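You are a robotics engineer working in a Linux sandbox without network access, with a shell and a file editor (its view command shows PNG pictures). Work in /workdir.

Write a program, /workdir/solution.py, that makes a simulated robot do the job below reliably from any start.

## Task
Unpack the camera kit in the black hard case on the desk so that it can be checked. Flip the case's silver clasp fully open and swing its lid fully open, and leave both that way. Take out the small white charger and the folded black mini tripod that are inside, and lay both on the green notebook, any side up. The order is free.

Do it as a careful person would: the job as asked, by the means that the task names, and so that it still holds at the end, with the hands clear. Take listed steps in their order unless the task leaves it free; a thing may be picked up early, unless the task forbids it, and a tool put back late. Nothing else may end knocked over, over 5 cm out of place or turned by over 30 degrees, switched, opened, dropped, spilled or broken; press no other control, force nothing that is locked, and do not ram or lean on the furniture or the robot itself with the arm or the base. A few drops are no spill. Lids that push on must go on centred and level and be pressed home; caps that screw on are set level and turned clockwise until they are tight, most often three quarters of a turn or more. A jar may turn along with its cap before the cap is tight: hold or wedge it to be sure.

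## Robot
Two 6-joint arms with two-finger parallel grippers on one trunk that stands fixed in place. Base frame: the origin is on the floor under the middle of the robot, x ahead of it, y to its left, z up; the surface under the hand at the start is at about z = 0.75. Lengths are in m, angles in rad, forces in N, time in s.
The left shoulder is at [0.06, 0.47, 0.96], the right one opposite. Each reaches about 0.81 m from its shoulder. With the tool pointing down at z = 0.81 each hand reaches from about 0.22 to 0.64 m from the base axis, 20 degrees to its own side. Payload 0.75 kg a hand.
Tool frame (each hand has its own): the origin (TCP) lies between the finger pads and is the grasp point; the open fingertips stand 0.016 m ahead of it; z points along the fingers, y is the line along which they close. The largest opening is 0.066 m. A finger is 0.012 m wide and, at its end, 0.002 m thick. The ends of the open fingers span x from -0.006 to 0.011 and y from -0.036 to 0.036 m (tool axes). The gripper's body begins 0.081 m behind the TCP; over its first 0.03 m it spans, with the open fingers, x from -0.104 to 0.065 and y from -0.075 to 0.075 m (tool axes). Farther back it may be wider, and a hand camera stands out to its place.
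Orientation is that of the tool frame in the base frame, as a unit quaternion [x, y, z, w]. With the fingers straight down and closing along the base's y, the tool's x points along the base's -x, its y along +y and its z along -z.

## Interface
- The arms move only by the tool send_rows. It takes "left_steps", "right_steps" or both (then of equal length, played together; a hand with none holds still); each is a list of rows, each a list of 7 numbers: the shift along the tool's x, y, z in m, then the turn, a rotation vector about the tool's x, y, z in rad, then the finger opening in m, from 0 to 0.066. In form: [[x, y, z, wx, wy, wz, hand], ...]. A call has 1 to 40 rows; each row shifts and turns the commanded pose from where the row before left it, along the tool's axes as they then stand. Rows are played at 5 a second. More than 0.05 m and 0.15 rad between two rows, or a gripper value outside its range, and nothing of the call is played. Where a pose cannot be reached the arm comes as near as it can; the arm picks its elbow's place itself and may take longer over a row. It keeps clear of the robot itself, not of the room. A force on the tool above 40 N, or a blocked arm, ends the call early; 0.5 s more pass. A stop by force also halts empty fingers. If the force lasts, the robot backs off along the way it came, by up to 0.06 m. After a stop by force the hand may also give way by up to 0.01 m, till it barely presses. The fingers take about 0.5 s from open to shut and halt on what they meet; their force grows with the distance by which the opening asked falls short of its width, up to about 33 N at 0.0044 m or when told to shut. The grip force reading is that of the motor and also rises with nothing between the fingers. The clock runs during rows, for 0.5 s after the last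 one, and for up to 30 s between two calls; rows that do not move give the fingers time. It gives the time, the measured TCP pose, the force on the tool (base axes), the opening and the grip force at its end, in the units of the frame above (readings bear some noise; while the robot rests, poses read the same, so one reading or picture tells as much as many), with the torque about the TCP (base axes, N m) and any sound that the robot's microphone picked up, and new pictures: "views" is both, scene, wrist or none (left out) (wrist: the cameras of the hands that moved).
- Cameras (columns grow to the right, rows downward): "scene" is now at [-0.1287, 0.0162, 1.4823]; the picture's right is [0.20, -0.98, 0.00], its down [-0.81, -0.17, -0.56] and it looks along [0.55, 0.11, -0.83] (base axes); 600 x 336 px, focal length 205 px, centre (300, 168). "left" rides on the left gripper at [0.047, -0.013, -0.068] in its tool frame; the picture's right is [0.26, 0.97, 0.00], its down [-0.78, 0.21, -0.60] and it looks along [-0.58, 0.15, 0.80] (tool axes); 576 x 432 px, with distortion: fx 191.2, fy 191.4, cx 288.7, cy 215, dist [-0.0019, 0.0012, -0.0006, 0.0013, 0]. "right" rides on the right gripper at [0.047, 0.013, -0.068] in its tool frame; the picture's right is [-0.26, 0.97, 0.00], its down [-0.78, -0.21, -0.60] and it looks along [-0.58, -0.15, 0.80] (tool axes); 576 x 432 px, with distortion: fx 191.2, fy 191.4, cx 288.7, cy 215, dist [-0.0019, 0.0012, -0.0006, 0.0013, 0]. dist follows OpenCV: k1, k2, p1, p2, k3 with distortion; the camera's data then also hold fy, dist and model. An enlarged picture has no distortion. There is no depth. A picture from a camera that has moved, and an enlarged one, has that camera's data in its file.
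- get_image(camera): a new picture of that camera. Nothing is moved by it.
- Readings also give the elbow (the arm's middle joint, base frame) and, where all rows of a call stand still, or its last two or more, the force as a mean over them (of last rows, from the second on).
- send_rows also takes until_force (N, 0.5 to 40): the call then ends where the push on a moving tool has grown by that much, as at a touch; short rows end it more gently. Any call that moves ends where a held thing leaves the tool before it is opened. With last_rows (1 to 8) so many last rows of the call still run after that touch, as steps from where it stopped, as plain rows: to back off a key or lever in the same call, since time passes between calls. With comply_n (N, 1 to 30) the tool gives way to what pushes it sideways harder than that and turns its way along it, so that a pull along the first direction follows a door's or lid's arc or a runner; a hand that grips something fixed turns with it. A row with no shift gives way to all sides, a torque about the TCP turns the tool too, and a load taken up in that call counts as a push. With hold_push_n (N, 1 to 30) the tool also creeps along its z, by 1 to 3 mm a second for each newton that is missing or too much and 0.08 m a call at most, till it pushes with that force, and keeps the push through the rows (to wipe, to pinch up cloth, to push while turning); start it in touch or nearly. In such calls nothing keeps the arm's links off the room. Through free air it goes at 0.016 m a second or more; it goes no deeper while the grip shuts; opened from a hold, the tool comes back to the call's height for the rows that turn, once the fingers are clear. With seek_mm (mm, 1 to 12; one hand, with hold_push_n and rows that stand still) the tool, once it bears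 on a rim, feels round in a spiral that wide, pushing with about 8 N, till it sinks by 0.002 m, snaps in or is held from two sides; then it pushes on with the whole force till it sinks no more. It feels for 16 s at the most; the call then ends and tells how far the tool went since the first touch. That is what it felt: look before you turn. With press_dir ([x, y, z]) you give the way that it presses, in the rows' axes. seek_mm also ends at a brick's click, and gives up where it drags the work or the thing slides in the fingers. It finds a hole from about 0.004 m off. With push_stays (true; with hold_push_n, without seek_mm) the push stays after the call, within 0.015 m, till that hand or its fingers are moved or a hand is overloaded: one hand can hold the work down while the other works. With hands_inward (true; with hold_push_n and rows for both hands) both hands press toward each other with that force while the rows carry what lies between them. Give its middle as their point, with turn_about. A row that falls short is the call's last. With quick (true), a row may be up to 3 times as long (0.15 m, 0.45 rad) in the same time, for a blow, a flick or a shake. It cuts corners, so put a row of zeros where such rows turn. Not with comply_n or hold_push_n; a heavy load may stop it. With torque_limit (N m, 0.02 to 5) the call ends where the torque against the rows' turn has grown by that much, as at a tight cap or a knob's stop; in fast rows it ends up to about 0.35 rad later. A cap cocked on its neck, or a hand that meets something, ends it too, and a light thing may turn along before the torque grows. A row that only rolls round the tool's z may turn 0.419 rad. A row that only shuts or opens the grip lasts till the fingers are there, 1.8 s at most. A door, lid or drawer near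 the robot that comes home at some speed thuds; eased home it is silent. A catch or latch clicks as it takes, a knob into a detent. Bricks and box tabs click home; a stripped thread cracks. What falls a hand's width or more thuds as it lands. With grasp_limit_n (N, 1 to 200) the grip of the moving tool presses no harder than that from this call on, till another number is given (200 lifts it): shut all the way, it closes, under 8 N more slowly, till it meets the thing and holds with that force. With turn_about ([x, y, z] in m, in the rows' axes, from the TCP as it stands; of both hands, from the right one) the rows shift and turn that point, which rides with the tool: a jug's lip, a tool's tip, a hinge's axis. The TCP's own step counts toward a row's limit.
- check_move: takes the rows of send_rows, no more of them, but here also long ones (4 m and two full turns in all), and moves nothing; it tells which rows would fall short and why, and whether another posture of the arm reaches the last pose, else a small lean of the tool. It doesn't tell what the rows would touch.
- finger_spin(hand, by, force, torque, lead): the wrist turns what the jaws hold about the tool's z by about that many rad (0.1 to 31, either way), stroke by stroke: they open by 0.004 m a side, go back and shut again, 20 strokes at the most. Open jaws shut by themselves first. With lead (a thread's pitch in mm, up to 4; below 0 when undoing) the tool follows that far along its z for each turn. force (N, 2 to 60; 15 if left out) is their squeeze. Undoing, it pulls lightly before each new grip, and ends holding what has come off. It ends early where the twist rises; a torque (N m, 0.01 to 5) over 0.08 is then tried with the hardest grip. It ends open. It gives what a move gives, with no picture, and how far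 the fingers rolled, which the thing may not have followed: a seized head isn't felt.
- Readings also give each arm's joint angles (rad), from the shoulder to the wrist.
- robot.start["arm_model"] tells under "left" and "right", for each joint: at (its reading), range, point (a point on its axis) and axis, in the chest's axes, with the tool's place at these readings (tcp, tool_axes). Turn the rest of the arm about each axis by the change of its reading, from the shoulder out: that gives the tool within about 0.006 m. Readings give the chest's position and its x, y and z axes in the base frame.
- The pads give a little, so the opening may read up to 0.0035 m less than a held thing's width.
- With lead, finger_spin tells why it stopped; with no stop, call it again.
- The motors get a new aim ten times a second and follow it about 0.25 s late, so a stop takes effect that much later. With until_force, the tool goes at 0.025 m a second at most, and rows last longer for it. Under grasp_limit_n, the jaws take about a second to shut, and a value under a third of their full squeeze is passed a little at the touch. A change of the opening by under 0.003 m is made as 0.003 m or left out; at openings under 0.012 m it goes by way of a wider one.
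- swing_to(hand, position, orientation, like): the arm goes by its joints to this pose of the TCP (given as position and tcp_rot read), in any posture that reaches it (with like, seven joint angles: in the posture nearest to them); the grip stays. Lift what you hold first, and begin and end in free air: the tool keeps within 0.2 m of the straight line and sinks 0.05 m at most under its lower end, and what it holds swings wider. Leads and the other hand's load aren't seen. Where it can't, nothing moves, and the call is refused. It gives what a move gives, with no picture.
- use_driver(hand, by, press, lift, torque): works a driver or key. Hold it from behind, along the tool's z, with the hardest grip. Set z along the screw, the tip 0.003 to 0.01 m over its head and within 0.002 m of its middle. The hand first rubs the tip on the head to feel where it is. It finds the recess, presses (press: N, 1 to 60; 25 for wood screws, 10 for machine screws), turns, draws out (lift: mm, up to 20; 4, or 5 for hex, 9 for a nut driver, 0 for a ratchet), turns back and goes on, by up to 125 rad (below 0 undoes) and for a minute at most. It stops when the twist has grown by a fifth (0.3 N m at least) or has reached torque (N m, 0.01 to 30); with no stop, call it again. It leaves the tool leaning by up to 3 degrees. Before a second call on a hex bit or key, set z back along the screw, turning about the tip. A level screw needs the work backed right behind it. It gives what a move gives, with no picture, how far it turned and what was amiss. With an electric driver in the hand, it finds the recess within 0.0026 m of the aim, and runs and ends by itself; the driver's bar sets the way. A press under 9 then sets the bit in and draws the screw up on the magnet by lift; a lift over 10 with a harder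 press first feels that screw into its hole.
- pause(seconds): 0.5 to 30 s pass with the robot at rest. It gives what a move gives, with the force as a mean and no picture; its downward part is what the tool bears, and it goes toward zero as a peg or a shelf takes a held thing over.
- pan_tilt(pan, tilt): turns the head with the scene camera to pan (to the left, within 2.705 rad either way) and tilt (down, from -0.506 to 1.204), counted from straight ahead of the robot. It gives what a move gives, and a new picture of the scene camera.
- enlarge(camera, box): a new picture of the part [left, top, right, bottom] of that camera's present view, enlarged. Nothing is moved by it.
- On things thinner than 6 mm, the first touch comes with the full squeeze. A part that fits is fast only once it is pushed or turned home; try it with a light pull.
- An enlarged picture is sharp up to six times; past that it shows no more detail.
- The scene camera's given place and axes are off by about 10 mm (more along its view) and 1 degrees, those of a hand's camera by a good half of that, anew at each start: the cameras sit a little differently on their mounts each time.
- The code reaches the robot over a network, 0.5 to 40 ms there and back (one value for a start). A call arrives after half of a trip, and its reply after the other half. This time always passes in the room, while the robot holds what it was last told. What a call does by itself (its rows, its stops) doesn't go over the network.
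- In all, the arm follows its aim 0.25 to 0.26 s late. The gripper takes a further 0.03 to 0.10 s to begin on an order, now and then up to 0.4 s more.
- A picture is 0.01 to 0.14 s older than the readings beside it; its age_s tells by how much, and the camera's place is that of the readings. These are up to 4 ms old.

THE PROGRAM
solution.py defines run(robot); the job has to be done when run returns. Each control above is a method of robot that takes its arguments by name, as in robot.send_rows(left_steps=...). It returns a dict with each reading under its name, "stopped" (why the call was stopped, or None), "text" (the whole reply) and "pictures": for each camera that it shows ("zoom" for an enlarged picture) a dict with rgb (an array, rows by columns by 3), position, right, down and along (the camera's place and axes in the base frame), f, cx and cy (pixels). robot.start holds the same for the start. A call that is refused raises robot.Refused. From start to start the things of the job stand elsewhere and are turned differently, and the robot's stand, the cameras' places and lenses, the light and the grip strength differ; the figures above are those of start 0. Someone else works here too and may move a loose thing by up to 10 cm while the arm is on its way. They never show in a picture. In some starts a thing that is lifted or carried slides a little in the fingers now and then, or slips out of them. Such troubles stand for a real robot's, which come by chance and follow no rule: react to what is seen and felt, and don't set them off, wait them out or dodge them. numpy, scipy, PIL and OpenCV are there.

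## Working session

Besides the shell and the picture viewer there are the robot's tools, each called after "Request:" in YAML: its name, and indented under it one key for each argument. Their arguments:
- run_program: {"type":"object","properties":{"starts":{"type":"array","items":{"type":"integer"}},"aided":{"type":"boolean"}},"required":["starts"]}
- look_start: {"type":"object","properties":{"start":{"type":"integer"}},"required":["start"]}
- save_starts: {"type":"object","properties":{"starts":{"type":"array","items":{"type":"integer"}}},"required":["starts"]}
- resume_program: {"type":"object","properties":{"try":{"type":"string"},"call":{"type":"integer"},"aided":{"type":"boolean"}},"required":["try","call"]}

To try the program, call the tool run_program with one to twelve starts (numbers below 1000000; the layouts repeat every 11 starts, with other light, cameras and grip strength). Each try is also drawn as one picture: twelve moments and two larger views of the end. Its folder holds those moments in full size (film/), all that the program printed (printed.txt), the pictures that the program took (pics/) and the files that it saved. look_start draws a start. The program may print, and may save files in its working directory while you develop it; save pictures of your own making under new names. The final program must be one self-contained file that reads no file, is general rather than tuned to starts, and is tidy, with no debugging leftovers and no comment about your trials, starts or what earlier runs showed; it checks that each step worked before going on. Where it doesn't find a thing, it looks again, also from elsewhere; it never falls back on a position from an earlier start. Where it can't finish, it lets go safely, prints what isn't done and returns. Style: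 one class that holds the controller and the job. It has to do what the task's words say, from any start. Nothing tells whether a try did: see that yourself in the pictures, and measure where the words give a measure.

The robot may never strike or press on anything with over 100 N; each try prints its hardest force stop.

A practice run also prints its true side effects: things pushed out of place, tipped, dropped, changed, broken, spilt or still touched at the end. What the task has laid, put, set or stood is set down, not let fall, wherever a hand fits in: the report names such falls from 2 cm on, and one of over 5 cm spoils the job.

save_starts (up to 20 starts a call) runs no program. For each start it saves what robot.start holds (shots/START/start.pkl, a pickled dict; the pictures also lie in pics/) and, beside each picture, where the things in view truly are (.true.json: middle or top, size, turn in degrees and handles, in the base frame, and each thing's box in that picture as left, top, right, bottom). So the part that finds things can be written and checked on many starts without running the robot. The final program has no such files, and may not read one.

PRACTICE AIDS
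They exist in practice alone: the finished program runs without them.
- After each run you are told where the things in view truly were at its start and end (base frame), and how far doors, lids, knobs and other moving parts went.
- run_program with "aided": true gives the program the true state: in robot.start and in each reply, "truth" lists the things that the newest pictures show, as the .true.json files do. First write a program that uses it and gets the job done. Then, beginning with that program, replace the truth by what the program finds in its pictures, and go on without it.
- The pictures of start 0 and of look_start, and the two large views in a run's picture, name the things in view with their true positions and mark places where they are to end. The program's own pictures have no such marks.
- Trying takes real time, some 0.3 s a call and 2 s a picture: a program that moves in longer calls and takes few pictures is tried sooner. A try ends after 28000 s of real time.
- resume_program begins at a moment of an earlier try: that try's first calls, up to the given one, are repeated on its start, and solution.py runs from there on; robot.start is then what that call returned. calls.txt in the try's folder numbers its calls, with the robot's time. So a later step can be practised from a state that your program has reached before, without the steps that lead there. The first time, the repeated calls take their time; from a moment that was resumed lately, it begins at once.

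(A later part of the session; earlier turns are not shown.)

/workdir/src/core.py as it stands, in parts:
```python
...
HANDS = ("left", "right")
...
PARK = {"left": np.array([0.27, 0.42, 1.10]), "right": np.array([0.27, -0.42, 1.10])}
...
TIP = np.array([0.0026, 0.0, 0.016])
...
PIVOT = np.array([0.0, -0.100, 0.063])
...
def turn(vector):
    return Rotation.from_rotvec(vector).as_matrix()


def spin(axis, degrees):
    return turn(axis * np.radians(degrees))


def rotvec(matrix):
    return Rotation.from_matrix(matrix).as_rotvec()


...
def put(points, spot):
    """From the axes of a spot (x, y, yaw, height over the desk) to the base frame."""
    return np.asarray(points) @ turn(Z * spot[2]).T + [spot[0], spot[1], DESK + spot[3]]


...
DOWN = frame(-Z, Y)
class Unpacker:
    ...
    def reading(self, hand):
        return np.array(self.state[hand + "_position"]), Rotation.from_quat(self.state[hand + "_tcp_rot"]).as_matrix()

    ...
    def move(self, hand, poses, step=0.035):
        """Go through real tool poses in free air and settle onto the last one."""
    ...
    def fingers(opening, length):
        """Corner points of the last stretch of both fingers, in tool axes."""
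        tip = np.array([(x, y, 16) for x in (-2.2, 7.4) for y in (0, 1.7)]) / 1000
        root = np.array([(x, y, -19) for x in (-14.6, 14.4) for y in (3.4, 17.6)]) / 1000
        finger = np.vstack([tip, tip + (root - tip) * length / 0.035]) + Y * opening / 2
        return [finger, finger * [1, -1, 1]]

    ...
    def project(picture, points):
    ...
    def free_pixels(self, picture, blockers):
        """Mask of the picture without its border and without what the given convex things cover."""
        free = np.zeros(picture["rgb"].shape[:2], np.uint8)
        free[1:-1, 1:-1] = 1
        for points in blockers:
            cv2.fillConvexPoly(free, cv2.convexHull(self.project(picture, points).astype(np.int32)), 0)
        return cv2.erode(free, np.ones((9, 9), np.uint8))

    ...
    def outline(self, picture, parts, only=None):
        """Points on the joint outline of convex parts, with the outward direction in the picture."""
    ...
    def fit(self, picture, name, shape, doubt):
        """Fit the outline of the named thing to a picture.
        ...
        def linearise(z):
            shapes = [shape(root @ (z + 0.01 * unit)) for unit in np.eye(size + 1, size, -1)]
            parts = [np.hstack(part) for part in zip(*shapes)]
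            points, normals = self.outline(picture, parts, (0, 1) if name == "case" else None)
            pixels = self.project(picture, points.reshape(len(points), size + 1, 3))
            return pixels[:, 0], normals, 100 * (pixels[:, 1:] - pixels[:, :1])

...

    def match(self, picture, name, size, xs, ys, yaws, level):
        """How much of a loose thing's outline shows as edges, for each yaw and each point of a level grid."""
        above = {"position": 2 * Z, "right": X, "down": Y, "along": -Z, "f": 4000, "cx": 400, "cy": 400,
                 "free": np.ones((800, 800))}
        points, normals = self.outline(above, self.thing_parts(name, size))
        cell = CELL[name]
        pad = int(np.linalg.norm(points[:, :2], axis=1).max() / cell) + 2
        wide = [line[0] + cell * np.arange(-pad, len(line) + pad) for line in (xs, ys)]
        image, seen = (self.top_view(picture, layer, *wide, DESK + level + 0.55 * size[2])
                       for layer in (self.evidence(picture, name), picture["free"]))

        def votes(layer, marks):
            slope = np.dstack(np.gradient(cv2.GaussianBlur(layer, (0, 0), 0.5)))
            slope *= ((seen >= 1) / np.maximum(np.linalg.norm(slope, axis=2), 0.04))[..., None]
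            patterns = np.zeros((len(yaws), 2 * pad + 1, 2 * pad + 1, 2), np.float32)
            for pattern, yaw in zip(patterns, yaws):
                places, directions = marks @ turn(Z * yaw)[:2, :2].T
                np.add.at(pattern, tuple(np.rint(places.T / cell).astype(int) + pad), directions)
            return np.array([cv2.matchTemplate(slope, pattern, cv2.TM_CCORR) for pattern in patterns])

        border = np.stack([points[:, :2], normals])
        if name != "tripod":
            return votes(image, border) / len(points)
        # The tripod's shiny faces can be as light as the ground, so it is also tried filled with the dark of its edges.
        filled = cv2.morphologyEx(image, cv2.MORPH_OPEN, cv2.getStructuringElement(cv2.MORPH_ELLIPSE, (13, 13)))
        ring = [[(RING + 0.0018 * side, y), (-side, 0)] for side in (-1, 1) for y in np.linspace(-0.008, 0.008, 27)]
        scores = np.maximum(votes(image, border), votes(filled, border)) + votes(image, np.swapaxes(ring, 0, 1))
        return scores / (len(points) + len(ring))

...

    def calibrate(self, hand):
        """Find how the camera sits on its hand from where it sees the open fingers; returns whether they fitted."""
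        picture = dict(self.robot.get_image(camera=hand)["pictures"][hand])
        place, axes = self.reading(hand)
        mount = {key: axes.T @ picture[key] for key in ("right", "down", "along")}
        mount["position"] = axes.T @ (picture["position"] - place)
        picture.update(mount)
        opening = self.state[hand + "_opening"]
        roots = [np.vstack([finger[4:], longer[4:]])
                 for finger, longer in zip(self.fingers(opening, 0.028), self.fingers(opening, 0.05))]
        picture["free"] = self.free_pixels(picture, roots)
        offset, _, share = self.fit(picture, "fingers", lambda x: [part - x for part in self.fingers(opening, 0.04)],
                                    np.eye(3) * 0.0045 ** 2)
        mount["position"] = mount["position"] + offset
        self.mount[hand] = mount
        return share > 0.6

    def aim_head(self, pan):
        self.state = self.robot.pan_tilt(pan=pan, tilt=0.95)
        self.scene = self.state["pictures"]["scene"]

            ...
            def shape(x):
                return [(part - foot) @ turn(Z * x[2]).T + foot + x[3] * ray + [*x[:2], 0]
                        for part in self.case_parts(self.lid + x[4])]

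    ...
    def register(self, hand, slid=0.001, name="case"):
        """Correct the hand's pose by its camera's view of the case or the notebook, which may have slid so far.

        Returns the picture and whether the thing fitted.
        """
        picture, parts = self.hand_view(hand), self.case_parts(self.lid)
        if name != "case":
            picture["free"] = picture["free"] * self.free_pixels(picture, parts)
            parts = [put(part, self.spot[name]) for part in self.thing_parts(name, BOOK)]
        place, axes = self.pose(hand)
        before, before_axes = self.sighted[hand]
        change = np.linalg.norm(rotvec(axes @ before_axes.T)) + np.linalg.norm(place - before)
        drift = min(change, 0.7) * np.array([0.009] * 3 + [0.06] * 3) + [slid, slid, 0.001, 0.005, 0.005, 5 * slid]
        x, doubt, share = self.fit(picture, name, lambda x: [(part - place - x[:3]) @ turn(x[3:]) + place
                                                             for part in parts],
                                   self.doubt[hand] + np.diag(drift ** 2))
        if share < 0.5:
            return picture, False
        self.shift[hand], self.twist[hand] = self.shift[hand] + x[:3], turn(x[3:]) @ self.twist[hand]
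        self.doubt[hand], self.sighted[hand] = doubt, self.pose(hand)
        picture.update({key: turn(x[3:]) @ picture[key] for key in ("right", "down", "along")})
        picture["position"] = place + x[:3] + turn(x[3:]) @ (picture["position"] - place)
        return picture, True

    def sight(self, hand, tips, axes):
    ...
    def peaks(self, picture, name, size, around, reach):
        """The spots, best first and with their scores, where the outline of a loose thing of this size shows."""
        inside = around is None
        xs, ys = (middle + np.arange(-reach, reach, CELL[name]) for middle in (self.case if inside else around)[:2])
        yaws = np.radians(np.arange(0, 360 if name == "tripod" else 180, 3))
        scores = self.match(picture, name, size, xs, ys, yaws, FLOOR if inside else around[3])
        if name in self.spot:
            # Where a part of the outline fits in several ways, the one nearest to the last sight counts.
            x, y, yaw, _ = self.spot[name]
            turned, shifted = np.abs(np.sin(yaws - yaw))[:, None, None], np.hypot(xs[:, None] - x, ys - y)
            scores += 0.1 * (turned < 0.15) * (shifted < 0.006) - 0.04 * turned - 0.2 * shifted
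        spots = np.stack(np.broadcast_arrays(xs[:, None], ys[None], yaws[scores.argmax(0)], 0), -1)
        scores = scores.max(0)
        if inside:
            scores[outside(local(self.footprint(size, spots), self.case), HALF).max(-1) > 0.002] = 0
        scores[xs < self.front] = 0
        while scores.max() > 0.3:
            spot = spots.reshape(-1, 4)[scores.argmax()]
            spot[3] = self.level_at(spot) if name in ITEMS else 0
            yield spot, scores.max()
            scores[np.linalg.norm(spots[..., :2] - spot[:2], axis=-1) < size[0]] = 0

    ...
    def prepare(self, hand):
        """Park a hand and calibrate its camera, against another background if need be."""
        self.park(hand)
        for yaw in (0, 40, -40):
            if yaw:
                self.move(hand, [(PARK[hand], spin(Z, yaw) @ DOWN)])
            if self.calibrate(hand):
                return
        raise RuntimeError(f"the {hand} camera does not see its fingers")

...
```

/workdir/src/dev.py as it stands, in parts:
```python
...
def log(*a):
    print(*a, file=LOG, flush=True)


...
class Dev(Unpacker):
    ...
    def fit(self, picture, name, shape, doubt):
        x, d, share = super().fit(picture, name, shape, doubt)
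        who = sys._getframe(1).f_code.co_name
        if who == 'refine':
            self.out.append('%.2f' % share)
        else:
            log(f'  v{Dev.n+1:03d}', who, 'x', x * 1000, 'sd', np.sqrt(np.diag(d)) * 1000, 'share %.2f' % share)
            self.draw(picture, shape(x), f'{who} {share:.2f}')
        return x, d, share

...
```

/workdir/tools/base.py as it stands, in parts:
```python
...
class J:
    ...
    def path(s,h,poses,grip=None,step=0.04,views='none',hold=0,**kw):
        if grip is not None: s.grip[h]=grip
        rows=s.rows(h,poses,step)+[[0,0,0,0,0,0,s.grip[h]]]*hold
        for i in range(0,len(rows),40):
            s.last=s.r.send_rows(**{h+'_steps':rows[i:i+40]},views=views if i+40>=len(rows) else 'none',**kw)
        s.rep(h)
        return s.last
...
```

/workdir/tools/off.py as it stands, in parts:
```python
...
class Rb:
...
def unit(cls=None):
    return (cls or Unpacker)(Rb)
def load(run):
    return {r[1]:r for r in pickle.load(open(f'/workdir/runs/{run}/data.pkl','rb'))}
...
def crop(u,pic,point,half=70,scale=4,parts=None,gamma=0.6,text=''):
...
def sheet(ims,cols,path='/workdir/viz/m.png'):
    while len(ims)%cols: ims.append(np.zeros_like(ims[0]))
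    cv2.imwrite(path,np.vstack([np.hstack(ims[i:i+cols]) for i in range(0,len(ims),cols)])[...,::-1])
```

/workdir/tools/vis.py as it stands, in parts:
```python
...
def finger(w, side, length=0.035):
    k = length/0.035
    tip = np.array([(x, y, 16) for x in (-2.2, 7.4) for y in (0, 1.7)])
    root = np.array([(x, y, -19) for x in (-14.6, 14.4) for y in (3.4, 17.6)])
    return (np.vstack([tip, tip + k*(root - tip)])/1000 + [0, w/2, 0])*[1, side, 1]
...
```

View /workdir/viz/m.png

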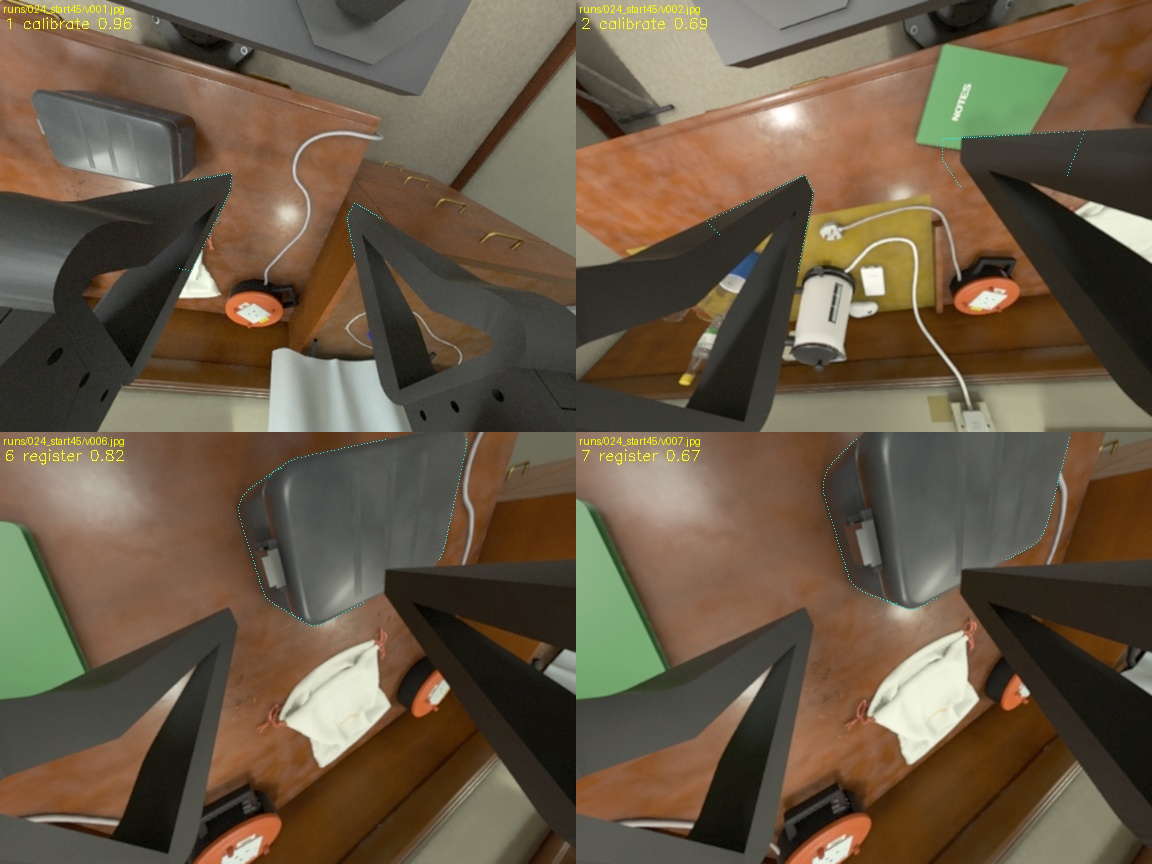

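```bash
cd /workdir; ls runs/024_start45/pics | head -12; cat runs/024_start45/pics/*right.json | head -c 700; echo; head -8 runs/024_start45/calls.txt | cut -c1-200; ls shots | tr '\n' ' '; ls tools
```

```text
000_left.json
000_left.png
000_right.json
000_right.png
000_scene.json
000_scene.png
002_left.json
002_left.png
004_right.json
004_right.png
005_scene.json
005_scene.png
{"position": [0.2389, -0.0329, 1.1899], "right": [0.255, 0.9669, -0.0105], "down": [0.779, -0.199, 0.5947], "along": [0.573, -0.1599, -0.8038], "f": 191.2, "cx": 288.7, "cy": 215.0, "fy": 191.4, "dist": [-0.0019, 0.0012, -0.0006, 0.0013, 0], "model": "radial", "age_s": 0.049}{"position": [0.2256, -0.4056, 1.1634], "right": [0.2577, 0.9662, -0.008], "down": [0.7896, -0.2058, 0.5781], "along": [0.5569, -0.1552, -0.8159], "f": 191.2, "cx": 288.7, "cy": 215.0, "fy": 191.4, "dist": [-0.0019, 0.0012, -0.0006, 0.0013, 0], "model": "radial", "age_s": 0.049}{"position": [0.3125, -0.0003, 0.9931], "right": [0.2615, 0.8409, 0.4739], "down": [0.7758, -0.4751, 0.4151], "along": [0.5742, 0.2591, -0.7766],
1 1.4 s swing_to
2 1.4 s get_image
3 4.0 s swing_to
4 4.0 s get_image
5 5.2 s pan_tilt
6 5.2 s enlarge
7 5.4 s enlarge
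8 5.6 s enlarge
0 1 10 11 12 13 14 15 16 17 18 19 2 3 4 5 6 7 8 9 base.py
cam.py
claspview.py
claspview2.py
core0.py
core1.py
core2.py
core3.py
core4.py
core5.py
core6.py
ctx.sh
inside.py
kin.py
label17.py
mont.py
off.py
sum.py
t_clasp.py
t_ev.py
t_items.py
tops.py
truths.py
vis.py
```

```bash
cd /workdir; cat > /tmp/c1.py <<'E'
import sys,glob,json,time; sys.path.insert(0,'/workdir/tools')
from off import *
from multiprocessing import Pool
cv2.setNumThreads(1)
def mount(st,hand):
    p=st['pictures'][hand]; place=np.array(st[hand+'_position']); axes=Rotation.from_quat(st[hand+'_tcp_rot']).as_matrix()
    m={k:axes.T@np.array(p[k]) for k in('right','down','along')}; m['position']=axes.T@(np.array(p['position'])-place); return m
M={h:mount(Rb.start,h) for h in HANDS}
def pics():
    seen=set()
    for d in sorted(glob.glob('/workdir/runs/0[12]*_start*'),reverse=True):
        s=d.split('start')[1]
        for h,f in(('left','002_left'),('right','004_right'),('left','000_left'),('right','000_right')):
            try: j=json.load(open(f'{d}/pics/{f}.json'))
            except Exception: continue
            if (s,f) in seen: continue
            seen.add((s,f)); yield s,h,f,d
    for d in glob.glob('/workdir/shots/*'):
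        s=d.split('/')[-1]
        for h in HANDS:
            f='000_'+h
            if (s,f) not in seen: yield s,h,f,d
def getpic(h,f,d):
    j=json.load(open(f'{d}/pics/{f}.json')); j['rgb']=cv2.imread(f'{d}/pics/{f}.png')[...,::-1].copy(); j.update(M[h]); return j
if __name__=='__main__':
    for k in (2,7):
        st=pickle.load(open(f'/workdir/shots/{k}/start.pkl','rb')); print(np.round(mount(st,'left')['position'],4),np.round(mount(st,'left')['along'],4))
    def one(a):
        s,h,f,d=a; u=unit(); pic=getpic(h,f,d); o=0.066
        roots=[np.vstack([a[4:],b[4:]]) for a,b in zip(u.fingers(o,0.028),u.fingers(o,0.05))]
        pic['free']=u.free_pixels(pic,roots); out=[]
        for sd in (0.0045,0.007):
            x,_,sh=u.fit(pic,'fingers',lambda x:[p-x for p in u.fingers(o,0.04)],np.eye(3)*sd**2); out.append((np.round(x*1000,1),round(sh,2)))
        return s,f,out
    import multiprocessing as mp
    globals()['one']=one
    with Pool(8) as P: R=P.map(one,list(pics()))
    print(len(R))
    for s,f,out in sorted(R,key=lambda r:(int(r[0]),r[1][4:])):
        if min(o[1] for o in out)<0.85 or np.abs(out[0][0]-out[1][0]).max()>2: print(s,f,*[f'{o[0]} {o[1]}' for o in out])
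E
nproc; python /tmp/c1.py
```

```text
2
[ 0.047  -0.0129 -0.0679] [-0.5758  0.1525  0.8032]
[ 0.0475 -0.0135 -0.0682] [-0.5755  0.1552  0.8029]
126
0 004_right [5.3 4.3 6.7] 0.7699999809265137 [5.3 4.3 6.8] 0.7699999809265137
0 000_right [5.2 4.2 6.9] 0.7799999713897705 [5.2 4.2 7.2] 0.7699999809265137
2 002_left [-9.5  1.3  5.2] 0.8100000023841858 [-9.6  1.2  5.3] 0.8100000023841858
7 002_left [-3.9  3.1 -0.4] 0.7300000190734863 [-3.9  3.1 -0.4] 0.7300000190734863
7 000_left [-4.  3. -0.] 0.800000011920929 [-4.  3. -0.] 0.8100000023841858
9 002_left [-5.5  3.4 -2.3] 0.6899999976158142 [-5.5  3.4 -2.3] 0.6899999976158142
9 000_left [-5.4  3.4 -2.4] 0.7799999713897705 [-5.4  3.4 -2.4] 0.7900000214576721
11 000_right [-5.7 -2.1  0.3] 0.6299999952316284 [-5.7 -2.1  0.4] 0.6299999952316284
14 004_right [-11.8  -6.1   9.8] 0.7799999713897705 [-11.9  -6.1  10. ] 0.800000011920929
14 000_right [-10.5  -7.1   5.9] 0.7599999904632568 [-11.8  -6.1   9.7] 0.7300000190734863
15 000_right [-4.9  5.8  1.2] 0.7099999785423279 [-4.9  5.8  1.2] 0.7099999785423279
17 002_left [-2.2  2.9  3.9] 0.6399999856948853 [-2.2  2.9  4. ] 0.6399999856948853
17 000_left [-2.2  2.9  4. ] 0.7099999785423279 [-2.2  2.9  4. ] 0.7099999785423279
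18 000_right [-0.  -2.1 -3.3] 0.8100000023841858 [-0.  -2.  -3.5] 0.8199999928474426
23 004_right [-6.3  4.9 -5.7] 0.8500000238418579 [-6.3  4.9 -5.9] 0.8199999928474426
23 000_right [-6.3  4.9 -5.8] 0.8399999737739563 [-6.3  4.9 -6. ] 0.8299999833106995
35 004_right [-0.8 -4.6  4.6] 0.8100000023841858 [-0.9 -4.6  4.7] 0.8500000238418579
35 000_right [-0.8 -4.5  4.1] 0.75 [-0.8 -4.5  4.2] 0.75
38 004_right [-1.6 -3.7  2.7] 0.7300000190734863 [-3.2 -5.8  9. ] 0.8199999928474426
38 000_right [-1.6 -3.6  2.2] 0.7099999785423279 [-1.6 -3.7  2.3] 0.7099999785423279
42 002_left [-6.8  2.7  0.3] 0.6100000143051147 [-6.8  2.7  0.3] 0.6100000143051147
42 000_left [-7.1  2.7 -1.4] 0.6200000047683716 [-7.1  2.7 -1.4] 0.6200000047683716
45 004_right [-8.2 -6.6 -4.8] 0.7099999785423279 [-10.8  -9.8   6.2] 0.6600000262260437
45 000_right [-8.9 -7.4 -2.6] 0.75 [-14.1  -7.   15.2] 0.7400000095367432
50 004_right [ 0.6 -4.3  8.3] 0.8100000023841858 [ 0.6 -4.4  8.5] 0.8399999737739563
50 000_right [ 0.6 -4.3  7.9] 0.7900000214576721 [ 0.6 -4.3  8.2] 0.7799999713897705
```

```bash
cd /workdir; cat > /tmp/c2.py <<'E'
import sys; sys.path.insert(0,'/tmp')
from c1 import *
want=[('38','004_right'),('42','002_left'),('45','004_right'),('17','002_left'),('9','002_left'),('11','000_right')]
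A={(s,f):(h,d) for s,h,f,d in pics()}
ims=[]
for s,f in want:
    h,d=A[s,f]; u=unit(); pic=getpic(h,f,d); o=0.066
    roots=[np.vstack([a[4:],b[4:]]) for a,b in zip(u.fingers(o,0.028),u.fingers(o,0.05))]
    pic['free']=u.free_pixels(pic,roots)
    x,_,sh=u.fit(pic,'fingers',lambda x:[p-x for p in u.fingers(o,0.04)],np.eye(3)*0.007**2)
    im=(255*(pic['rgb']/255)**0.6).astype(np.uint8); im=cv2.resize(im,None,fx=1.5,fy=1.5,interpolation=cv2.INTER_CUBIC)
    pts,_=u.outline(pic,[p-x for p in u.fingers(o,0.04)])
    for q in u.project(pic,pts): cv2.circle(im,(int(1.5*q[0]+.7),int(1.5*q[1]+.7)),1,(0,255,255),-1)
    im=im[150:480,120:780].copy(); cv2.putText(im,f'{s} {f} {np.round(x*1000,1)} {sh:.2f}',(4,16),0,0.5,(255,255,0)); ims.append(im)
sheet(ims,2)
E
python /tmp/c2.py
```

```text
(no output)
```

View /workdir/viz/m.png

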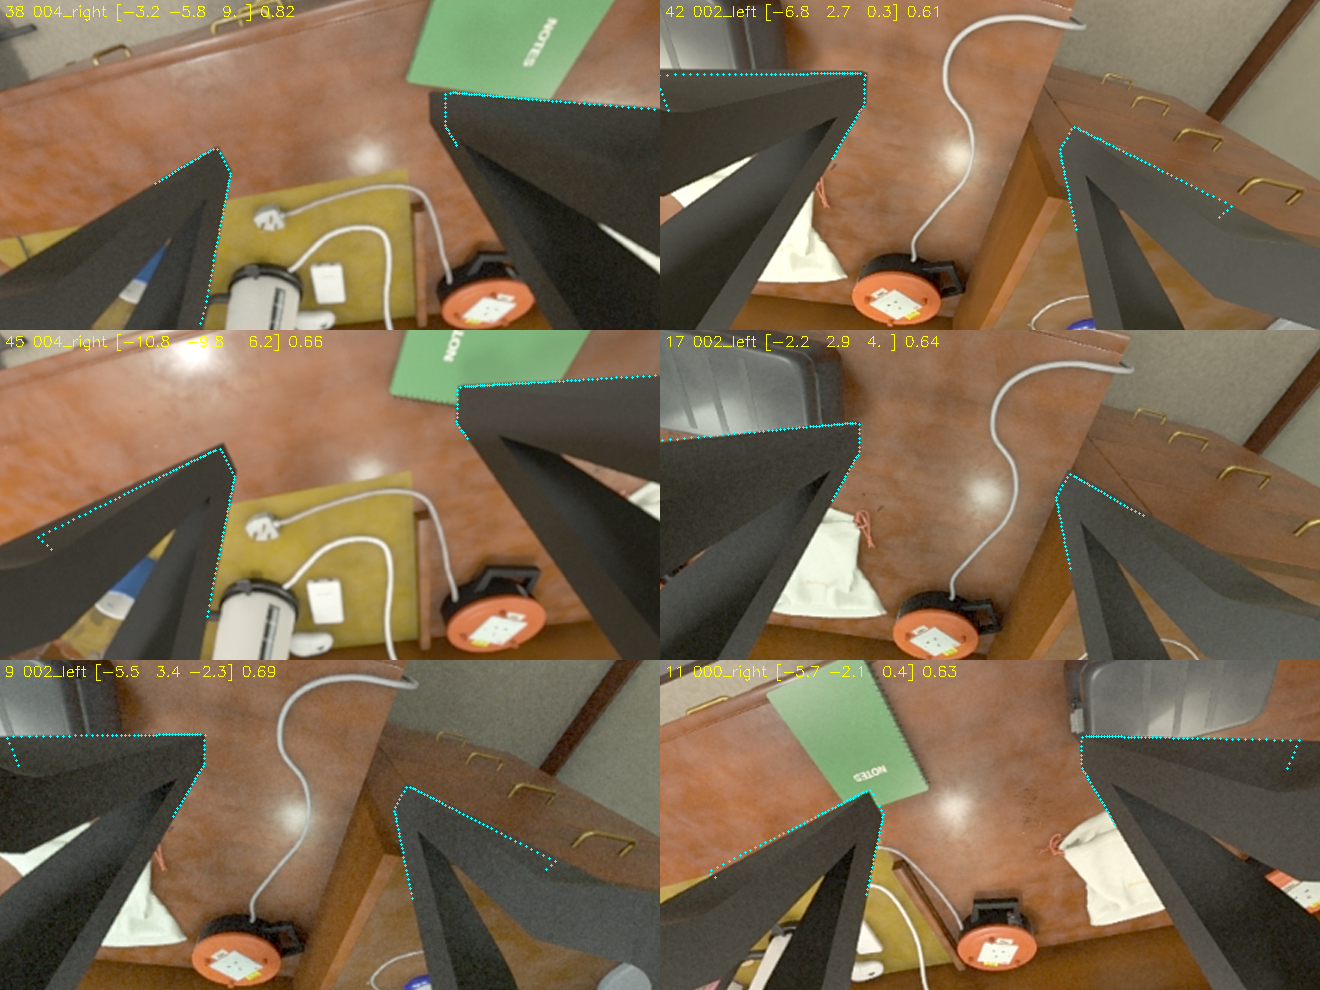

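```bash
cd /workdir; cat > /tmp/c3.py <<'E'
import sys; sys.path.insert(0,'/tmp')
from c1 import *
class U(Unpacker):
    def outline(self,picture,parts,only=None): return super().outline(picture,parts,(0,1))
def cal(u,pic,L=0.02,rounds=3,sd=0.006,rot=0.01):
    o=0.066; pic=dict(pic); pic['free']=u.free_pixels(pic,[]); p0=pic['position'].copy(); hist=[]
    tips=u.fingers(o,L); parts=tips+[np.vstack([a[4:],b[4:]]) for a,b in zip(tips,u.fingers(o,0.05))]
    R=np.eye(3)
    for k in range(rounds):
        c=pic['position']
        x,_,sh=u.fit(pic,'fingers',lambda x:[(p-c-x[:3])@turn(x[3:])+c for p in parts],np.diag([sd]*3+[rot*(k==rounds-1)+1e-4]*3)**2)
        pic['position']=c+x[:3]; R=turn(x[3:])@R
        for key in('right','down','along'): pic[key]=turn(x[3:])@pic[key]
        # where the fingertips are, seen in the nominal camera's axes
        hist.append((np.round((TIP-p0-R.T@(TIP-pic['position']))*1000,1),round(float(sh),2)))
    return hist,np.round(np.degrees(rotvec(R)),1),pic,parts
def one(a):
    s,h,f,d=a; u=unit(U); hist,r,_,_=cal(u,getpic(h,f,d),float(sys.argv[1])); return s,f,hist,r
if __name__=='__main__':
    with Pool(2) as P: R=P.map(one,list(pics()))
    R.sort(key=lambda r:(int(r[0]),r[1][4:]))
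    G={}
    for s,f,hist,r in R: G.setdefault((s,f[4:]),[]).append(hist[-1][0])
    print('agree',np.round(np.percentile([np.abs(v[0]-v[1]).max() for v in G.values() if len(v)>1],[50,90,100]),1),'rot sd',np.std([r[3] for r in R],0),np.mean([r[3] for r in R],0),'shares',np.percentile([r[2][-1][1] for r in R],[0,5,20,50]))
    for s,f,hist,r in R:
        v=G[s,f[4:]]
        if hist[-1][1]<0.8 or np.abs(hist[0][0]-hist[-1][0]).max()>2.5 or np.abs(v[0]-v[-1]).max()>2 or s in('45','38','14'): print(s,f,*[f'{o[0]} {o[1]}' for o in hist],r)
E
time python /tmp/c3.py 0.02
```

```text
agree [0.1 0.3 0.7] rot sd [0.13223518 0.03926767 0.23075593] [-0.02301587 -0.01428571  0.03571429] shares [0.71 0.91 0.97 0.99]
14 002_left [3.3 4.7 1.3] 0.98 [3.3 4.7 1.3] 0.98 [3.3 4.7 1.3] 0.98 [-0.  0. -0.]
14 000_left [3.3 4.6 1.6] 1.0 [3.3 4.7 1.6] 1.0 [3.3 4.6 1.6] 1.0 [ 0.  0. -0.]
14 004_right [-11.9  -6.1  10.1] 1.0 [-11.9  -6.1  10.2] 1.0 [-11.8  -6.   10.3] 1.0 [-0.1 -0.   0.2]
14 000_right [-11.9  -6.1   9.7] 1.0 [-11.9  -6.1   9.9] 0.99 [-11.8  -6.   10.2] 1.0 [-0.1 -0.1  0.3]
38 002_left [ 6.8 -3.4 -9.1] 1.0 [ 7.  -3.4 -9.7] 1.0 [ 7.  -3.3 -9.8] 1.0 [-0.1  0.   0.1]
38 000_left [ 6.8 -3.4 -9. ] 1.0 [ 6.9 -3.4 -9.6] 1.0 [ 7.  -3.4 -9.6] 1.0 [-0.1 -0.   0.1]
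38 004_right [-1.3 -3.8  5.2] 0.68 [-1.3 -3.8  5.3] 0.68 [-1.5 -3.5  4.3] 0.93 [-0.3 -0.   0.5]
38 000_right [-1.7 -3.6  2.6] 0.64 [-1.7 -3.6  2.7] 0.63 [-1.7 -3.4  3.6] 0.71 [-0.3 -0.   0.4]
45 002_left [ 5.  -3.9 -3.1] 1.0 [ 5.1 -3.9 -3.2] 1.0 [ 5.1 -3.9 -3.2] 1.0 [ 0.1  0.  -0.1]
45 000_left [ 5.1 -3.9 -3.1] 1.0 [ 5.1 -3.9 -3.2] 1.0 [ 5.1 -4.  -3.3] 1.0 [ 0.1  0.  -0.2]
45 004_right [-10.9  -9.9   6.2] 0.72 [-10.9  -9.9   6.3] 0.72 [-11.  -10.3   5.2] 0.99 [ 0.3 -0.  -0.7]
45 000_right [-14.2  -6.9  15.3] 0.81 [-10.9  -9.8   5.8] 0.71 [-11.  -10.2   4.7] 0.99 [ 0.2 -0.  -0.5]
real	0m24.275s
user	0m44.363s
sys	0m1.744s
```

```bash
cd /workdir; sed -i 's/rot\*(k==rounds-1)+1e-4/rot/; s/rounds=3,sd=0.006,rot=0.01/rounds=2,sd=0.006,rot=float(sys.argv[2])/' /tmp/c3.py; python /tmp/c3.py 0.02 0.015 | cut -c1-200;  python /tmp/c3.py 0.026 0.015 | cut -c1-200
```

```text
agree [0.1 0.3 0.7] rot sd [0.20213181 0.15208304 0.3384909 ] [-0.01825397 -0.08095238  0.06746032] shares [0.85   0.9125 0.97   0.99  ]
14 002_left [3.3 4.7 1.4] 0.98 [3.3 4.7 1.4] 0.98 [-0.2  0.2 -0.1]
14 000_left [3.3 4.6 1.6] 1.0 [3.3 4.6 1.7] 1.0 [-0.1  0.2 -0.2]
14 004_right [-11.8  -6.   10.3] 1.0 [-11.8  -6.   10.3] 1.0 [-0.  -0.   0.3]
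14 000_right [-11.9  -5.9  10.1] 1.0 [-11.9  -5.9  10.2] 1.0 [-0.1 -0.3  0.3]
38 002_left [ 6.9 -3.3 -9.5] 1.0 [ 7.  -3.3 -9.8] 1.0 [-0.2  0.1  0.1]
38 000_left [ 6.9 -3.4 -9.3] 1.0 [ 7.  -3.3 -9.6] 1.0 [-0.2 -0.   0.1]
38 004_right [-1.5 -3.4  4.2] 0.96 [-1.5 -3.3  4.3] 0.96 [-0.4  0.   0.9]
38 000_right [-1.5 -3.3  3.9] 0.92 [-1.5 -3.2  4.1] 0.92 [-0.4 -0.1  1. ]
45 002_left [ 5.1 -3.9 -3.1] 1.0 [ 5.1 -3.9 -3.2] 1.0 [ 0.2  0.1 -0.1]
45 000_left [ 5.1 -4.  -3.2] 1.0 [ 5.1 -4.  -3.3] 1.0 [ 0.2  0.1 -0.3]
45 004_right [-11.  -10.3   5.1] 0.99 [-11.  -10.3   5.1] 0.99 [ 0.4 -0.  -0.8]
45 000_right [-11.1 -10.2   4.7] 1.0 [-11.1 -10.2   4.7] 1.0 [ 0.4 -0.3 -0.6]
agree [0.1 0.2 0.4] rot sd [0.21217212 0.22831362 0.34004301] [-0.02142857 -0.10396825  0.06904762] shares [0.88 0.93 0.98 0.99]
14 002_left [3.3 4.6 1.4] 0.99 [3.4 4.6 1.4] 0.99 [-0.2  0.3 -0.2]
14 000_left [3.3 4.6 1.6] 0.99 [3.3 4.6 1.6] 0.99 [-0.1  0.3 -0.2]
14 004_right [-11.8  -6.   10.2] 1.0 [-11.8  -6.   10.3] 1.0 [-0.  -0.   0.3]
14 000_right [-11.9  -5.9  10.1] 1.0 [-11.9  -5.9  10.2] 1.0 [-0.1 -0.2  0.3]
38 002_left [ 6.9 -3.3 -9.4] 1.0 [ 7.  -3.3 -9.7] 1.0 [-0.3  0.1  0.1]
38 000_left [ 6.9 -3.4 -9.3] 1.0 [ 6.9 -3.3 -9.6] 1.0 [-0.3 -0.   0.1]
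38 004_right [-1.5 -3.4  4.3] 0.97 [-1.5 -3.3  4.4] 0.97 [-0.3  0.   0.9]
38 000_right [-1.5 -3.2  4. ] 0.96 [-1.6 -3.2  4.1] 0.96 [-0.4 -0.1  1. ]
45 002_left [ 5.1 -3.9 -3.1] 1.0 [ 5.1 -3.9 -3.2] 1.0 [ 0.2  0.2 -0.1]
45 000_left [ 5.1 -4.  -3.2] 1.0 [ 5.1 -4.  -3.3] 1.0 [ 0.2  0.1 -0.2]
45 004_right [-11.  -10.3   5.1] 1.0 [-11.  -10.4   5.1] 1.0 [ 0.3  0.1 -0.8]
45 000_right [-11.1 -10.2   4.7] 1.0 [-11.1 -10.3   4.7] 1.0 [ 0.2 -0.2 -0.7]
```

```bash
cd /workdir; python - <<'E'
p='src/core.py'; s=open(p).read()
def rep(a,b):
    global s
    assert s.count(a)==1,(s.count(a),a)
    s=s.replace(a,b)
a=s.index('    def calibrate(self, hand):'); b=s.index('    def aim_head(')
s=s[:a]+'''    def calibrate(self, hand):
        """Find how the camera sits on its hand from where it sees the open fingertips; returns how well they fit."""
        picture = dict(self.robot.get_image(camera=hand)["pictures"][hand])
        place, axes = self.reading(hand)
        picture.update({key: axes.T @ picture[key] for key in ("right", "down", "along")},
                       position=axes.T @ (picture["position"] - place), free=self.free_pixels(picture, []))
        tips, whole = (self.fingers(self.state[hand + "_opening"], length) for length in (0.026, 0.05))
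        parts = tips + [np.vstack([tip[4:], finger[4:]]) for tip, finger in zip(tips, whole)]
        for _ in range(2):
            self.mount[hand], _, _, share = self.fit_camera(picture, "fingers", parts, picture["position"],
                                                            np.diag([0.006] * 3 + [0.015] * 3) ** 2)
            picture.update(self.mount[hand])
        return share

'''+s[b:]
rep('''            points, normals = self.outline(picture, parts, (0, 1) if name == "case" else None)''',
'''            points, normals = self.outline(picture, parts, (0, 1) if name in ("case", "fingers") else None)''')
rep('''    def match(self, picture, name, size, xs, ys, yaws, level):''','''    def fit_camera(self, picture, name, parts, pivot, doubt):
        """Fit the camera's shift, and its turn about a pivot, to known parts; returns its new placing and the fit."""
        x, doubt, share = self.fit(picture, name, lambda x: [(part - pivot - x[:3]) @ turn(x[3:]) + pivot
                                                             for part in parts], doubt)
        placing = {key: turn(x[3:]) @ picture[key] for key in ("right", "down", "along")}
        placing["position"] = pivot + x[:3] + turn(x[3:]) @ (picture["position"] - pivot)
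        return placing, x, doubt, share

    def match(self, picture, name, size, xs, ys, yaws, level):''')
rep('''        x, doubt, share = self.fit(picture, name, lambda x: [(part - place - x[:3]) @ turn(x[3:]) + place
                                                             for part in parts],
                                   self.doubt[hand] + np.diag(drift ** 2))
''','''        placing, x, doubt, share = self.fit_camera(picture, name, parts, place, self.doubt[hand] + np.diag(drift ** 2))
''')
rep('''        picture.update({key: turn(x[3:]) @ picture[key] for key in ("right", "down", "along")})
        picture["position"] = place + x[:3] + turn(x[3:]) @ (picture["position"] - place)
        return picture, True
''','''        return {**picture, **placing}, True
''')
rep('''        for yaw in (0, 40, -40):
            if yaw:
                self.move(hand, [(PARK[hand], spin(Z, yaw) @ DOWN)])
            if self.calibrate(hand):
''','''        for yaw, least in ((0, 0.85), (40, 0.8), (-40, 0.6)):
            if yaw:
                self.move(hand, [(PARK[hand], spin(Z, yaw) @ DOWN)])
            if self.calibrate(hand) > least:
''')
open(p,'w').write(s)
p='src/dev.py'; s=open(p).read()
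rep('''        who = sys._getframe(1).f_code.co_name
        if who == 'refine':''','''        who = sys._getframe(1).f_code.co_name
        if who == 'fit_camera':
            who = sys._getframe(2).f_code.co_name
        if who == 'refine':''')
open(p,'w').write(s)
E
grep "^inspect\|^## \|TROUBLE" runs/024_start45/log.txt | sed "s/, None, None//g; s/np.float64//g" | tail -n +11 | cut -c1-250 | awk '/^##/{print "    ",$4,$5,$6,$7,$8,$9,$10; next}{print}' | cut -c1-170
```

```text
inspect ['lid', 'charger', 'tripod'] case [369.2 175.   -0.1   0. ] lid 0.0 clasp 88 {}
     246.9 [('e clasp', 92.0, [0.36, 0.043, 0.809]),
TROUBLE open_lid RuntimeError('the lid did not come up') ['open_lid']
inspect ['lid', 'charger', 'tripod'] case [369.1 174.9  -0.2   0. ] lid 0.0 clasp 88 {}
     281.5 [('e clasp', 92.0, [0.36, 0.043, 0.809]),
TROUBLE open_lid RuntimeError('the lid did not come up') ['open_lid']
inspect ['lid', 'charger', 'tripod'] case [369.3 176.5  -0.4   0. ] lid 0.0 clasp 90 {}
     321.7 [('e clasp', 92.0, [0.36, 0.044, 0.809]),
TROUBLE open_lid RuntimeError('the lid did not come up') ['open_lid']
inspect ['lid', 'charger', 'tripod'] case [369.2 178.8  -0.5   0. ] lid 0.0 clasp 90 {}
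     355.5 [('e clasp', 92.1, [0.36, 0.046, 0.809]),
TROUBLE open_lid RuntimeError('the lid did not come up') ['open_lid']
inspect ['lid', 'charger', 'tripod'] case [369.2 183.   -0.9   0. ] lid 0.0 clasp 92 {}
     391.9 [('e clasp', 92.1, [0.359, 0.051, 0.809]),
inspect ['clasp', 'charger', 'tripod'] case [377.1 190.7  -3.1   0. ] lid 114.3 clasp 86 {}
     481.6 [('e clasp', 100.0, [0.361, 0.056, 0.808]),
TROUBLE unpack RuntimeError('chaos drop') ['unpack', 'carry']
inspect ['charger', 'tripod'] case [377.5 190.8  -3.4   0. ] lid 115.0 clasp 90 {}
     513.7 [('e clasp', 100.0, [0.361, 0.056, 0.808]),
TROUBLE unpack RuntimeError('chaos drop') ['unpack', 'carry']
inspect ['charger', 'tripod'] case [377.5 191.2  -3.2   0. ] lid 114.6 clasp 98 {}
     550.2 [('e clasp', 100.0, [0.361, 0.056, 0.808]),
TROUBLE unpack RuntimeError('the charger has moved') ['unpack', 'pick', 'pick']
inspect ['charger', 'tripod'] case [377.4 190.9  -3.2   0. ] lid 114.5 clasp 104 {}
     578.0 [('e clasp', 100.0, [0.361, 0.056, 0.808]),
inspect ['clasp', 'charger', 'tripod'] case [376.1 185.2  -4.1   0. ] lid 114.6 clasp 84 {'tripod': -0.112}
     676.7 [('e clasp', 100.0, [0.358, 0.05, 0.808]),
TROUBLE unpack RuntimeError('chaos drop') ['unpack', 'carry']
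inspect ['charger', 'tripod'] case [376.9 188.8  -4.    0. ] lid 114.7 clasp 90 {'tripod': -0.147}
     719.1 [('e clasp', 100.0, [0.359, 0.054, 0.808]),
TROUBLE unpack RuntimeError('the right hand was stopped: stopped in row 4 (right hand): the held thing left the tool; the commanded pose is now the measured one') ['unpac
inspect ['charger', 'tripod'] case [376.9 188.5  -4.    0. ] lid 114.9 clasp 88 {'tripod': -0.157}
     762.2 [('e clasp', 100.0, [0.359, 0.054, 0.808]),
TROUBLE unpack RuntimeError('chaos drop') ['unpack', 'carry']
inspect ['charger', 'tripod'] case [376.9 188.6  -3.9   0. ] lid 114.7 clasp 90 {'tripod': -0.119}
     879.3 [('e clasp', 100.0, [0.359, 0.054, 0.808]),
inspect ['charger', 'tripod'] case [375.  204.5  -9.1   0. ] lid 115.6 clasp 98 {'charger': -0.165, 'tripod': -0.119}
     970.8 [('e clasp', 100.0, [0.348, 0.072, 0.808]),
inspect ['clasp', 'tripod'] case [375.  205.2  -8.9   0. ] lid 115.1 clasp 84 {'charger': 0.02, 'tripod': -0.119}
     1028.7 [('e clasp', 100.0, [0.348, 0.072, 0.808]),
inspect ['tripod'] case [375.2 205.6  -9.    0. ] lid 115.3 clasp 98 {'charger': 0.015, 'tripod': -0.145}
     1090.5 [('e clasp', 100.0, [0.348, 0.072, 0.808]),
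TROUBLE unpack RuntimeError('the right hand was stopped: stopped in row 8 (right hand): the held thing left the tool; the commanded pose is now the measured one') ['unpac
inspect ['clasp', 'tripod'] case [375.1 205.4  -8.8   0. ] lid 115.0 clasp 82 {'charger': 0.02, 'tripod': 0.031}
     1216.0 [('e clasp', 100.0, [0.348, 0.072, 0.808]),
TROUBLE unpack RuntimeError('the right hand was stopped: stopped in row 5 (right hand): the held thing left the tool; the commanded pose is now the measured one') ['unpac
inspect ['tripod'] case [374.6 205.4  -8.6   0. ] lid 114.1 clasp 94 {'charger': 0.02, 'tripod': 0.034}
     1252.0 [('e clasp', 100.0, [0.348, 0.072, 0.808]),
inspect ['clasp'] case [374.8 204.3  -9.    0. ] lid 115.4 clasp 86 {'charger': 0.02, 'tripod': 0.036}
     1308.9 [('e clasp', 100.0, [0.348, 0.072, 0.808]),
```

```bash
cd /workdir; cat tools/t_clasp.py | head -40; ls runs/024_start45/pics | tail -12; ls runs/024_start45/pics | wc -l; cat $(ls runs/024_start45/pics/*zoom*.json | tail -1) | head -c 500
```

```text
import pickle,sys,cv2,numpy as np,time
sys.path.insert(0,'src'); from core import *
class Rb: start=pickle.load(open('shots/1/start.pkl','rb'))
class U(Unpacker):
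    def head_view(self,*a): return self.p
    def measure_clasp(self):
        picture = self.head_view(self.on_case(PIVOT), 0.24)
        image = self.evidence(picture, "clasp")
        angles = np.arange(0, 111, 2)
        edges = np.array([[(side * (0.013 + step), -0.003, z) for side in (-1, 1) for z in np.linspace(0.006, 0.022, 9)]
                          for step in (-0.0012, 0.0012)])
        slips = np.array([(x, y, 0) for x in np.arange(-0.004, 0.0041, 0.0005) for y in (-0.003, 0, 0.003)])
        scores = []
        for angle in angles:
            inner, outer = self.sample(image, self.project(picture, self.on_case(
                edges[:, None] @ spin(X, angle).T + PIVOT + slips[:, None])))
            scores.append(np.sqrt(np.maximum(outer - inner, 0)).mean(1).max())
        self.clasp = angles[np.argmax(scores)]
        self.out=(100*np.array(scores[::5])).astype(int)
u=U(Rb)
for s in (0,2,3,4,5,6,7,8,9,10):
    K=pickle.load(open(f'runs/014_start{s}/data.pkl','rb'))
    for _,p,case,lid,t in [k for k in K if k[0]=='clasp']:
        u.p=p; u.case=np.r_[case,0]; u.lid=lid; u.out=[]
        t0=time.time(); u.measure_clasp()
        print(s,t['hard case clasp']['now'],'->',round(u.clasp),u.out)
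971_zoom.json
971_zoom.png
972_zoom.json
972_zoom.png
980_right.json
980_right.png
987_right.json
987_right.png
995_right.json
995_right.png
997_right.json
997_right.png
604
{"position": [-0.1255, 0.0001, 1.4841], "right": [0.0009, -1.0, 0.0], "down": [-0.8133, -0.0007, -0.5819], "along": [0.5819, 0.0005, -0.8133], "f": 587.7, "cx": 300.9, "cy": 142.0, "age_s": 0.039}
```

```bash
cd /workdir; cat > /tmp/k1.py <<'E'
import sys,glob,json,re,os; sys.path.insert(0,'/workdir/tools')
from off import *
def build():
    D=[]
    for d in sorted(glob.glob('/workdir/runs/01[5-8]_start*')+glob.glob('/workdir/runs/02[0-9]_start*')):
        if not os.path.exists(d+'/log.txt'): continue
        L=open(d+'/log.txt').read().split('\n'); I=[]
        for i,l in enumerate(L):
            if l.startswith('inspect'):
                c=np.array(re.search(r'case \[(.*?)\]',l).group(1).split(),float)/[1000,1000,57.3,1]
                t=re.search(r"e clasp', ([-\d.]+)",L[i+1])
                I.append((c,float(re.search(r'lid ([-\d.]+)',l).group(1)),int(re.search(r'clasp (\d+)',l).group(1)),float(t.group(1)) if t else None))
        Z_=[]
        for f in sorted(glob.glob(d+'/pics/*_zoom.json'),key=lambda f:int(os.path.basename(f).split('_')[0])):
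            j=json.load(open(f)); 
            if not I: break
            dist=np.linalg.norm(put(PIVOT,I[0][0])-j['position'])
            if abs(336*dist/j['f']-0.24)<0.012: Z_.append((f,j))
        if len(Z_)!=len(I): print('skip',d,len(Z_),len(I)); continue
        for (f,j),i in zip(Z_,I):
            if i[3] is None: continue
            j={k:np.array(v) if isinstance(v,list) else v for k,v in j.items()}; j['rgb']=cv2.imread(f[:-4]+'png')[...,::-1].copy()
            D.append((d.split('/')[-1],j,*i))
    return D
if __name__=='__main__':
    D=build(); pickle.dump(D,open('/tmp/clasp.pkl','wb')); print(len(D))
    import collections
    G=collections.defaultdict(list)
    for d,j,c,lid,m,t in D: G[d].append((round(t),m))
    for d,v in G.items(): print(d[4:],' '.join(f'{m}' if t==100 else f'{m}({t})' for t,m in v if t or m))
E
python /tmp/k1.py
```

```text
skip /workdir/runs/018_start17 26 16
410
start0 98 96 96 98 98 94
start1 100 102 102 102 100 102 102 104 102 100
start10 102 100 100 100 102 102 98 100 100 100 100
start2 94 94 98 96 98 96 96 96
start3 100 96 96 98 96 100 96 96 96
start4 102 100 102 102 100 100 100 102 100 100
start5 100 100 98 102 100 98 100
start6 102 98 100 100 98 98 98
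start7 104 98 100 100 102 102 98 98 100 102 104 98
start8 90 94 98 100 100 96
start9 82 86 96 98 100 92 104 88 88 90 94 80 96 98
start10 100 100 100 100 102
start14 102 100 102 98 96 98 100
start20 96 96 102 102 102 98 98 98
start5 102 100 100 102 102 100 102 98 100 100 102 102 102 98 98
start7 98 102 98 98 104 100 98
start17 110 98 100 110 106 102 96 102 108 100 104 90 110 98
start20 104 100 100 100 98 100
start23 98 96 98 98 96 98 98 98 98 98 98 98 100 100 98
start26 98 96 98 100 98 98
start30 98 102 104 106 100 102 102 100 98 100 102 100 104 102
start5 98 98 104 98 104 102 100
start17 98 92 98 102 100 106
start23 100 98 100 102 96 100
start30 98 104 102 96 106 94 100 100
start33 110 96 100 92 90 94 102
start35 100 98 98 98 98 98 98 98 98 98
start36 102 102 102 102 100 102 102 102
start38 102 100 102 100 98 98 98 102 100
start40 104 100 100 100 102 104 102 104 104 98 100 98 102 104 94 102 100 104 102
start43 98 96 100 100 100 100
start40 90 100 100 102 100 98 100 102 102 100 104 102 100 100 102 102 98 102
start41 88 96 100 98 98 96 96 96 94 92 90 100 100 96
start42 102 104 104 100 96 102 102 102 100 102 102 100 98 102 100
start45 88(92) 88(92) 90(92) 90(92) 92(92) 86 90 98 104 84 90 88 90 98 84 98 82 94 86
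start48 100 98 100 98 100 98 98 100 102 98 102 102 102
start50 98 102 102 96 98 100 102
```

```bash
cd /workdir; cat > /tmp/k2.py <<'E'
import sys; sys.path.insert(0,'/workdir/tools')
from off import *
D=pickle.load(open('/tmp/clasp.pkl','rb'))
u=unit(); ims=[]
sel=[r for r in D if r[5]==100 and r[4]<=86][:7]+[r for r in D if 90<r[5]<95][:1]+[r for r in D if r[5]==100 and r[4]==100][::40][:4]
for d,j,c,lid,m,t in sel:
    u.case,u.lid,u.clasp=c,lid,100
    j['free']=np.ones(j['rgb'].shape[:2])
    im=crop(u,j,put(PIVOT+[0,-0.012,0],c),half=40,scale=4,text=f'{d} {m} {t}')
    M=lambda p:(u.project(j,put(p,c))-u.project(j,put(PIVOT+[0,-0.012,0],c))+40)*4
    for ang,col in((100,(0,255,255)),(80,(255,0,255))):
        for q in M(np.array([(s*0.013,-0.003,z) for s in(-1,1) for z in(0.006,0.022,0.027)])@spin(X,ang).T+PIVOT): cv2.circle(im,(int(q[0]),int(q[1])),2,col,-1)
    ims.append(im)
sheet(ims,4)
E
python /tmp/k2.py
```

```text
(no output)
```

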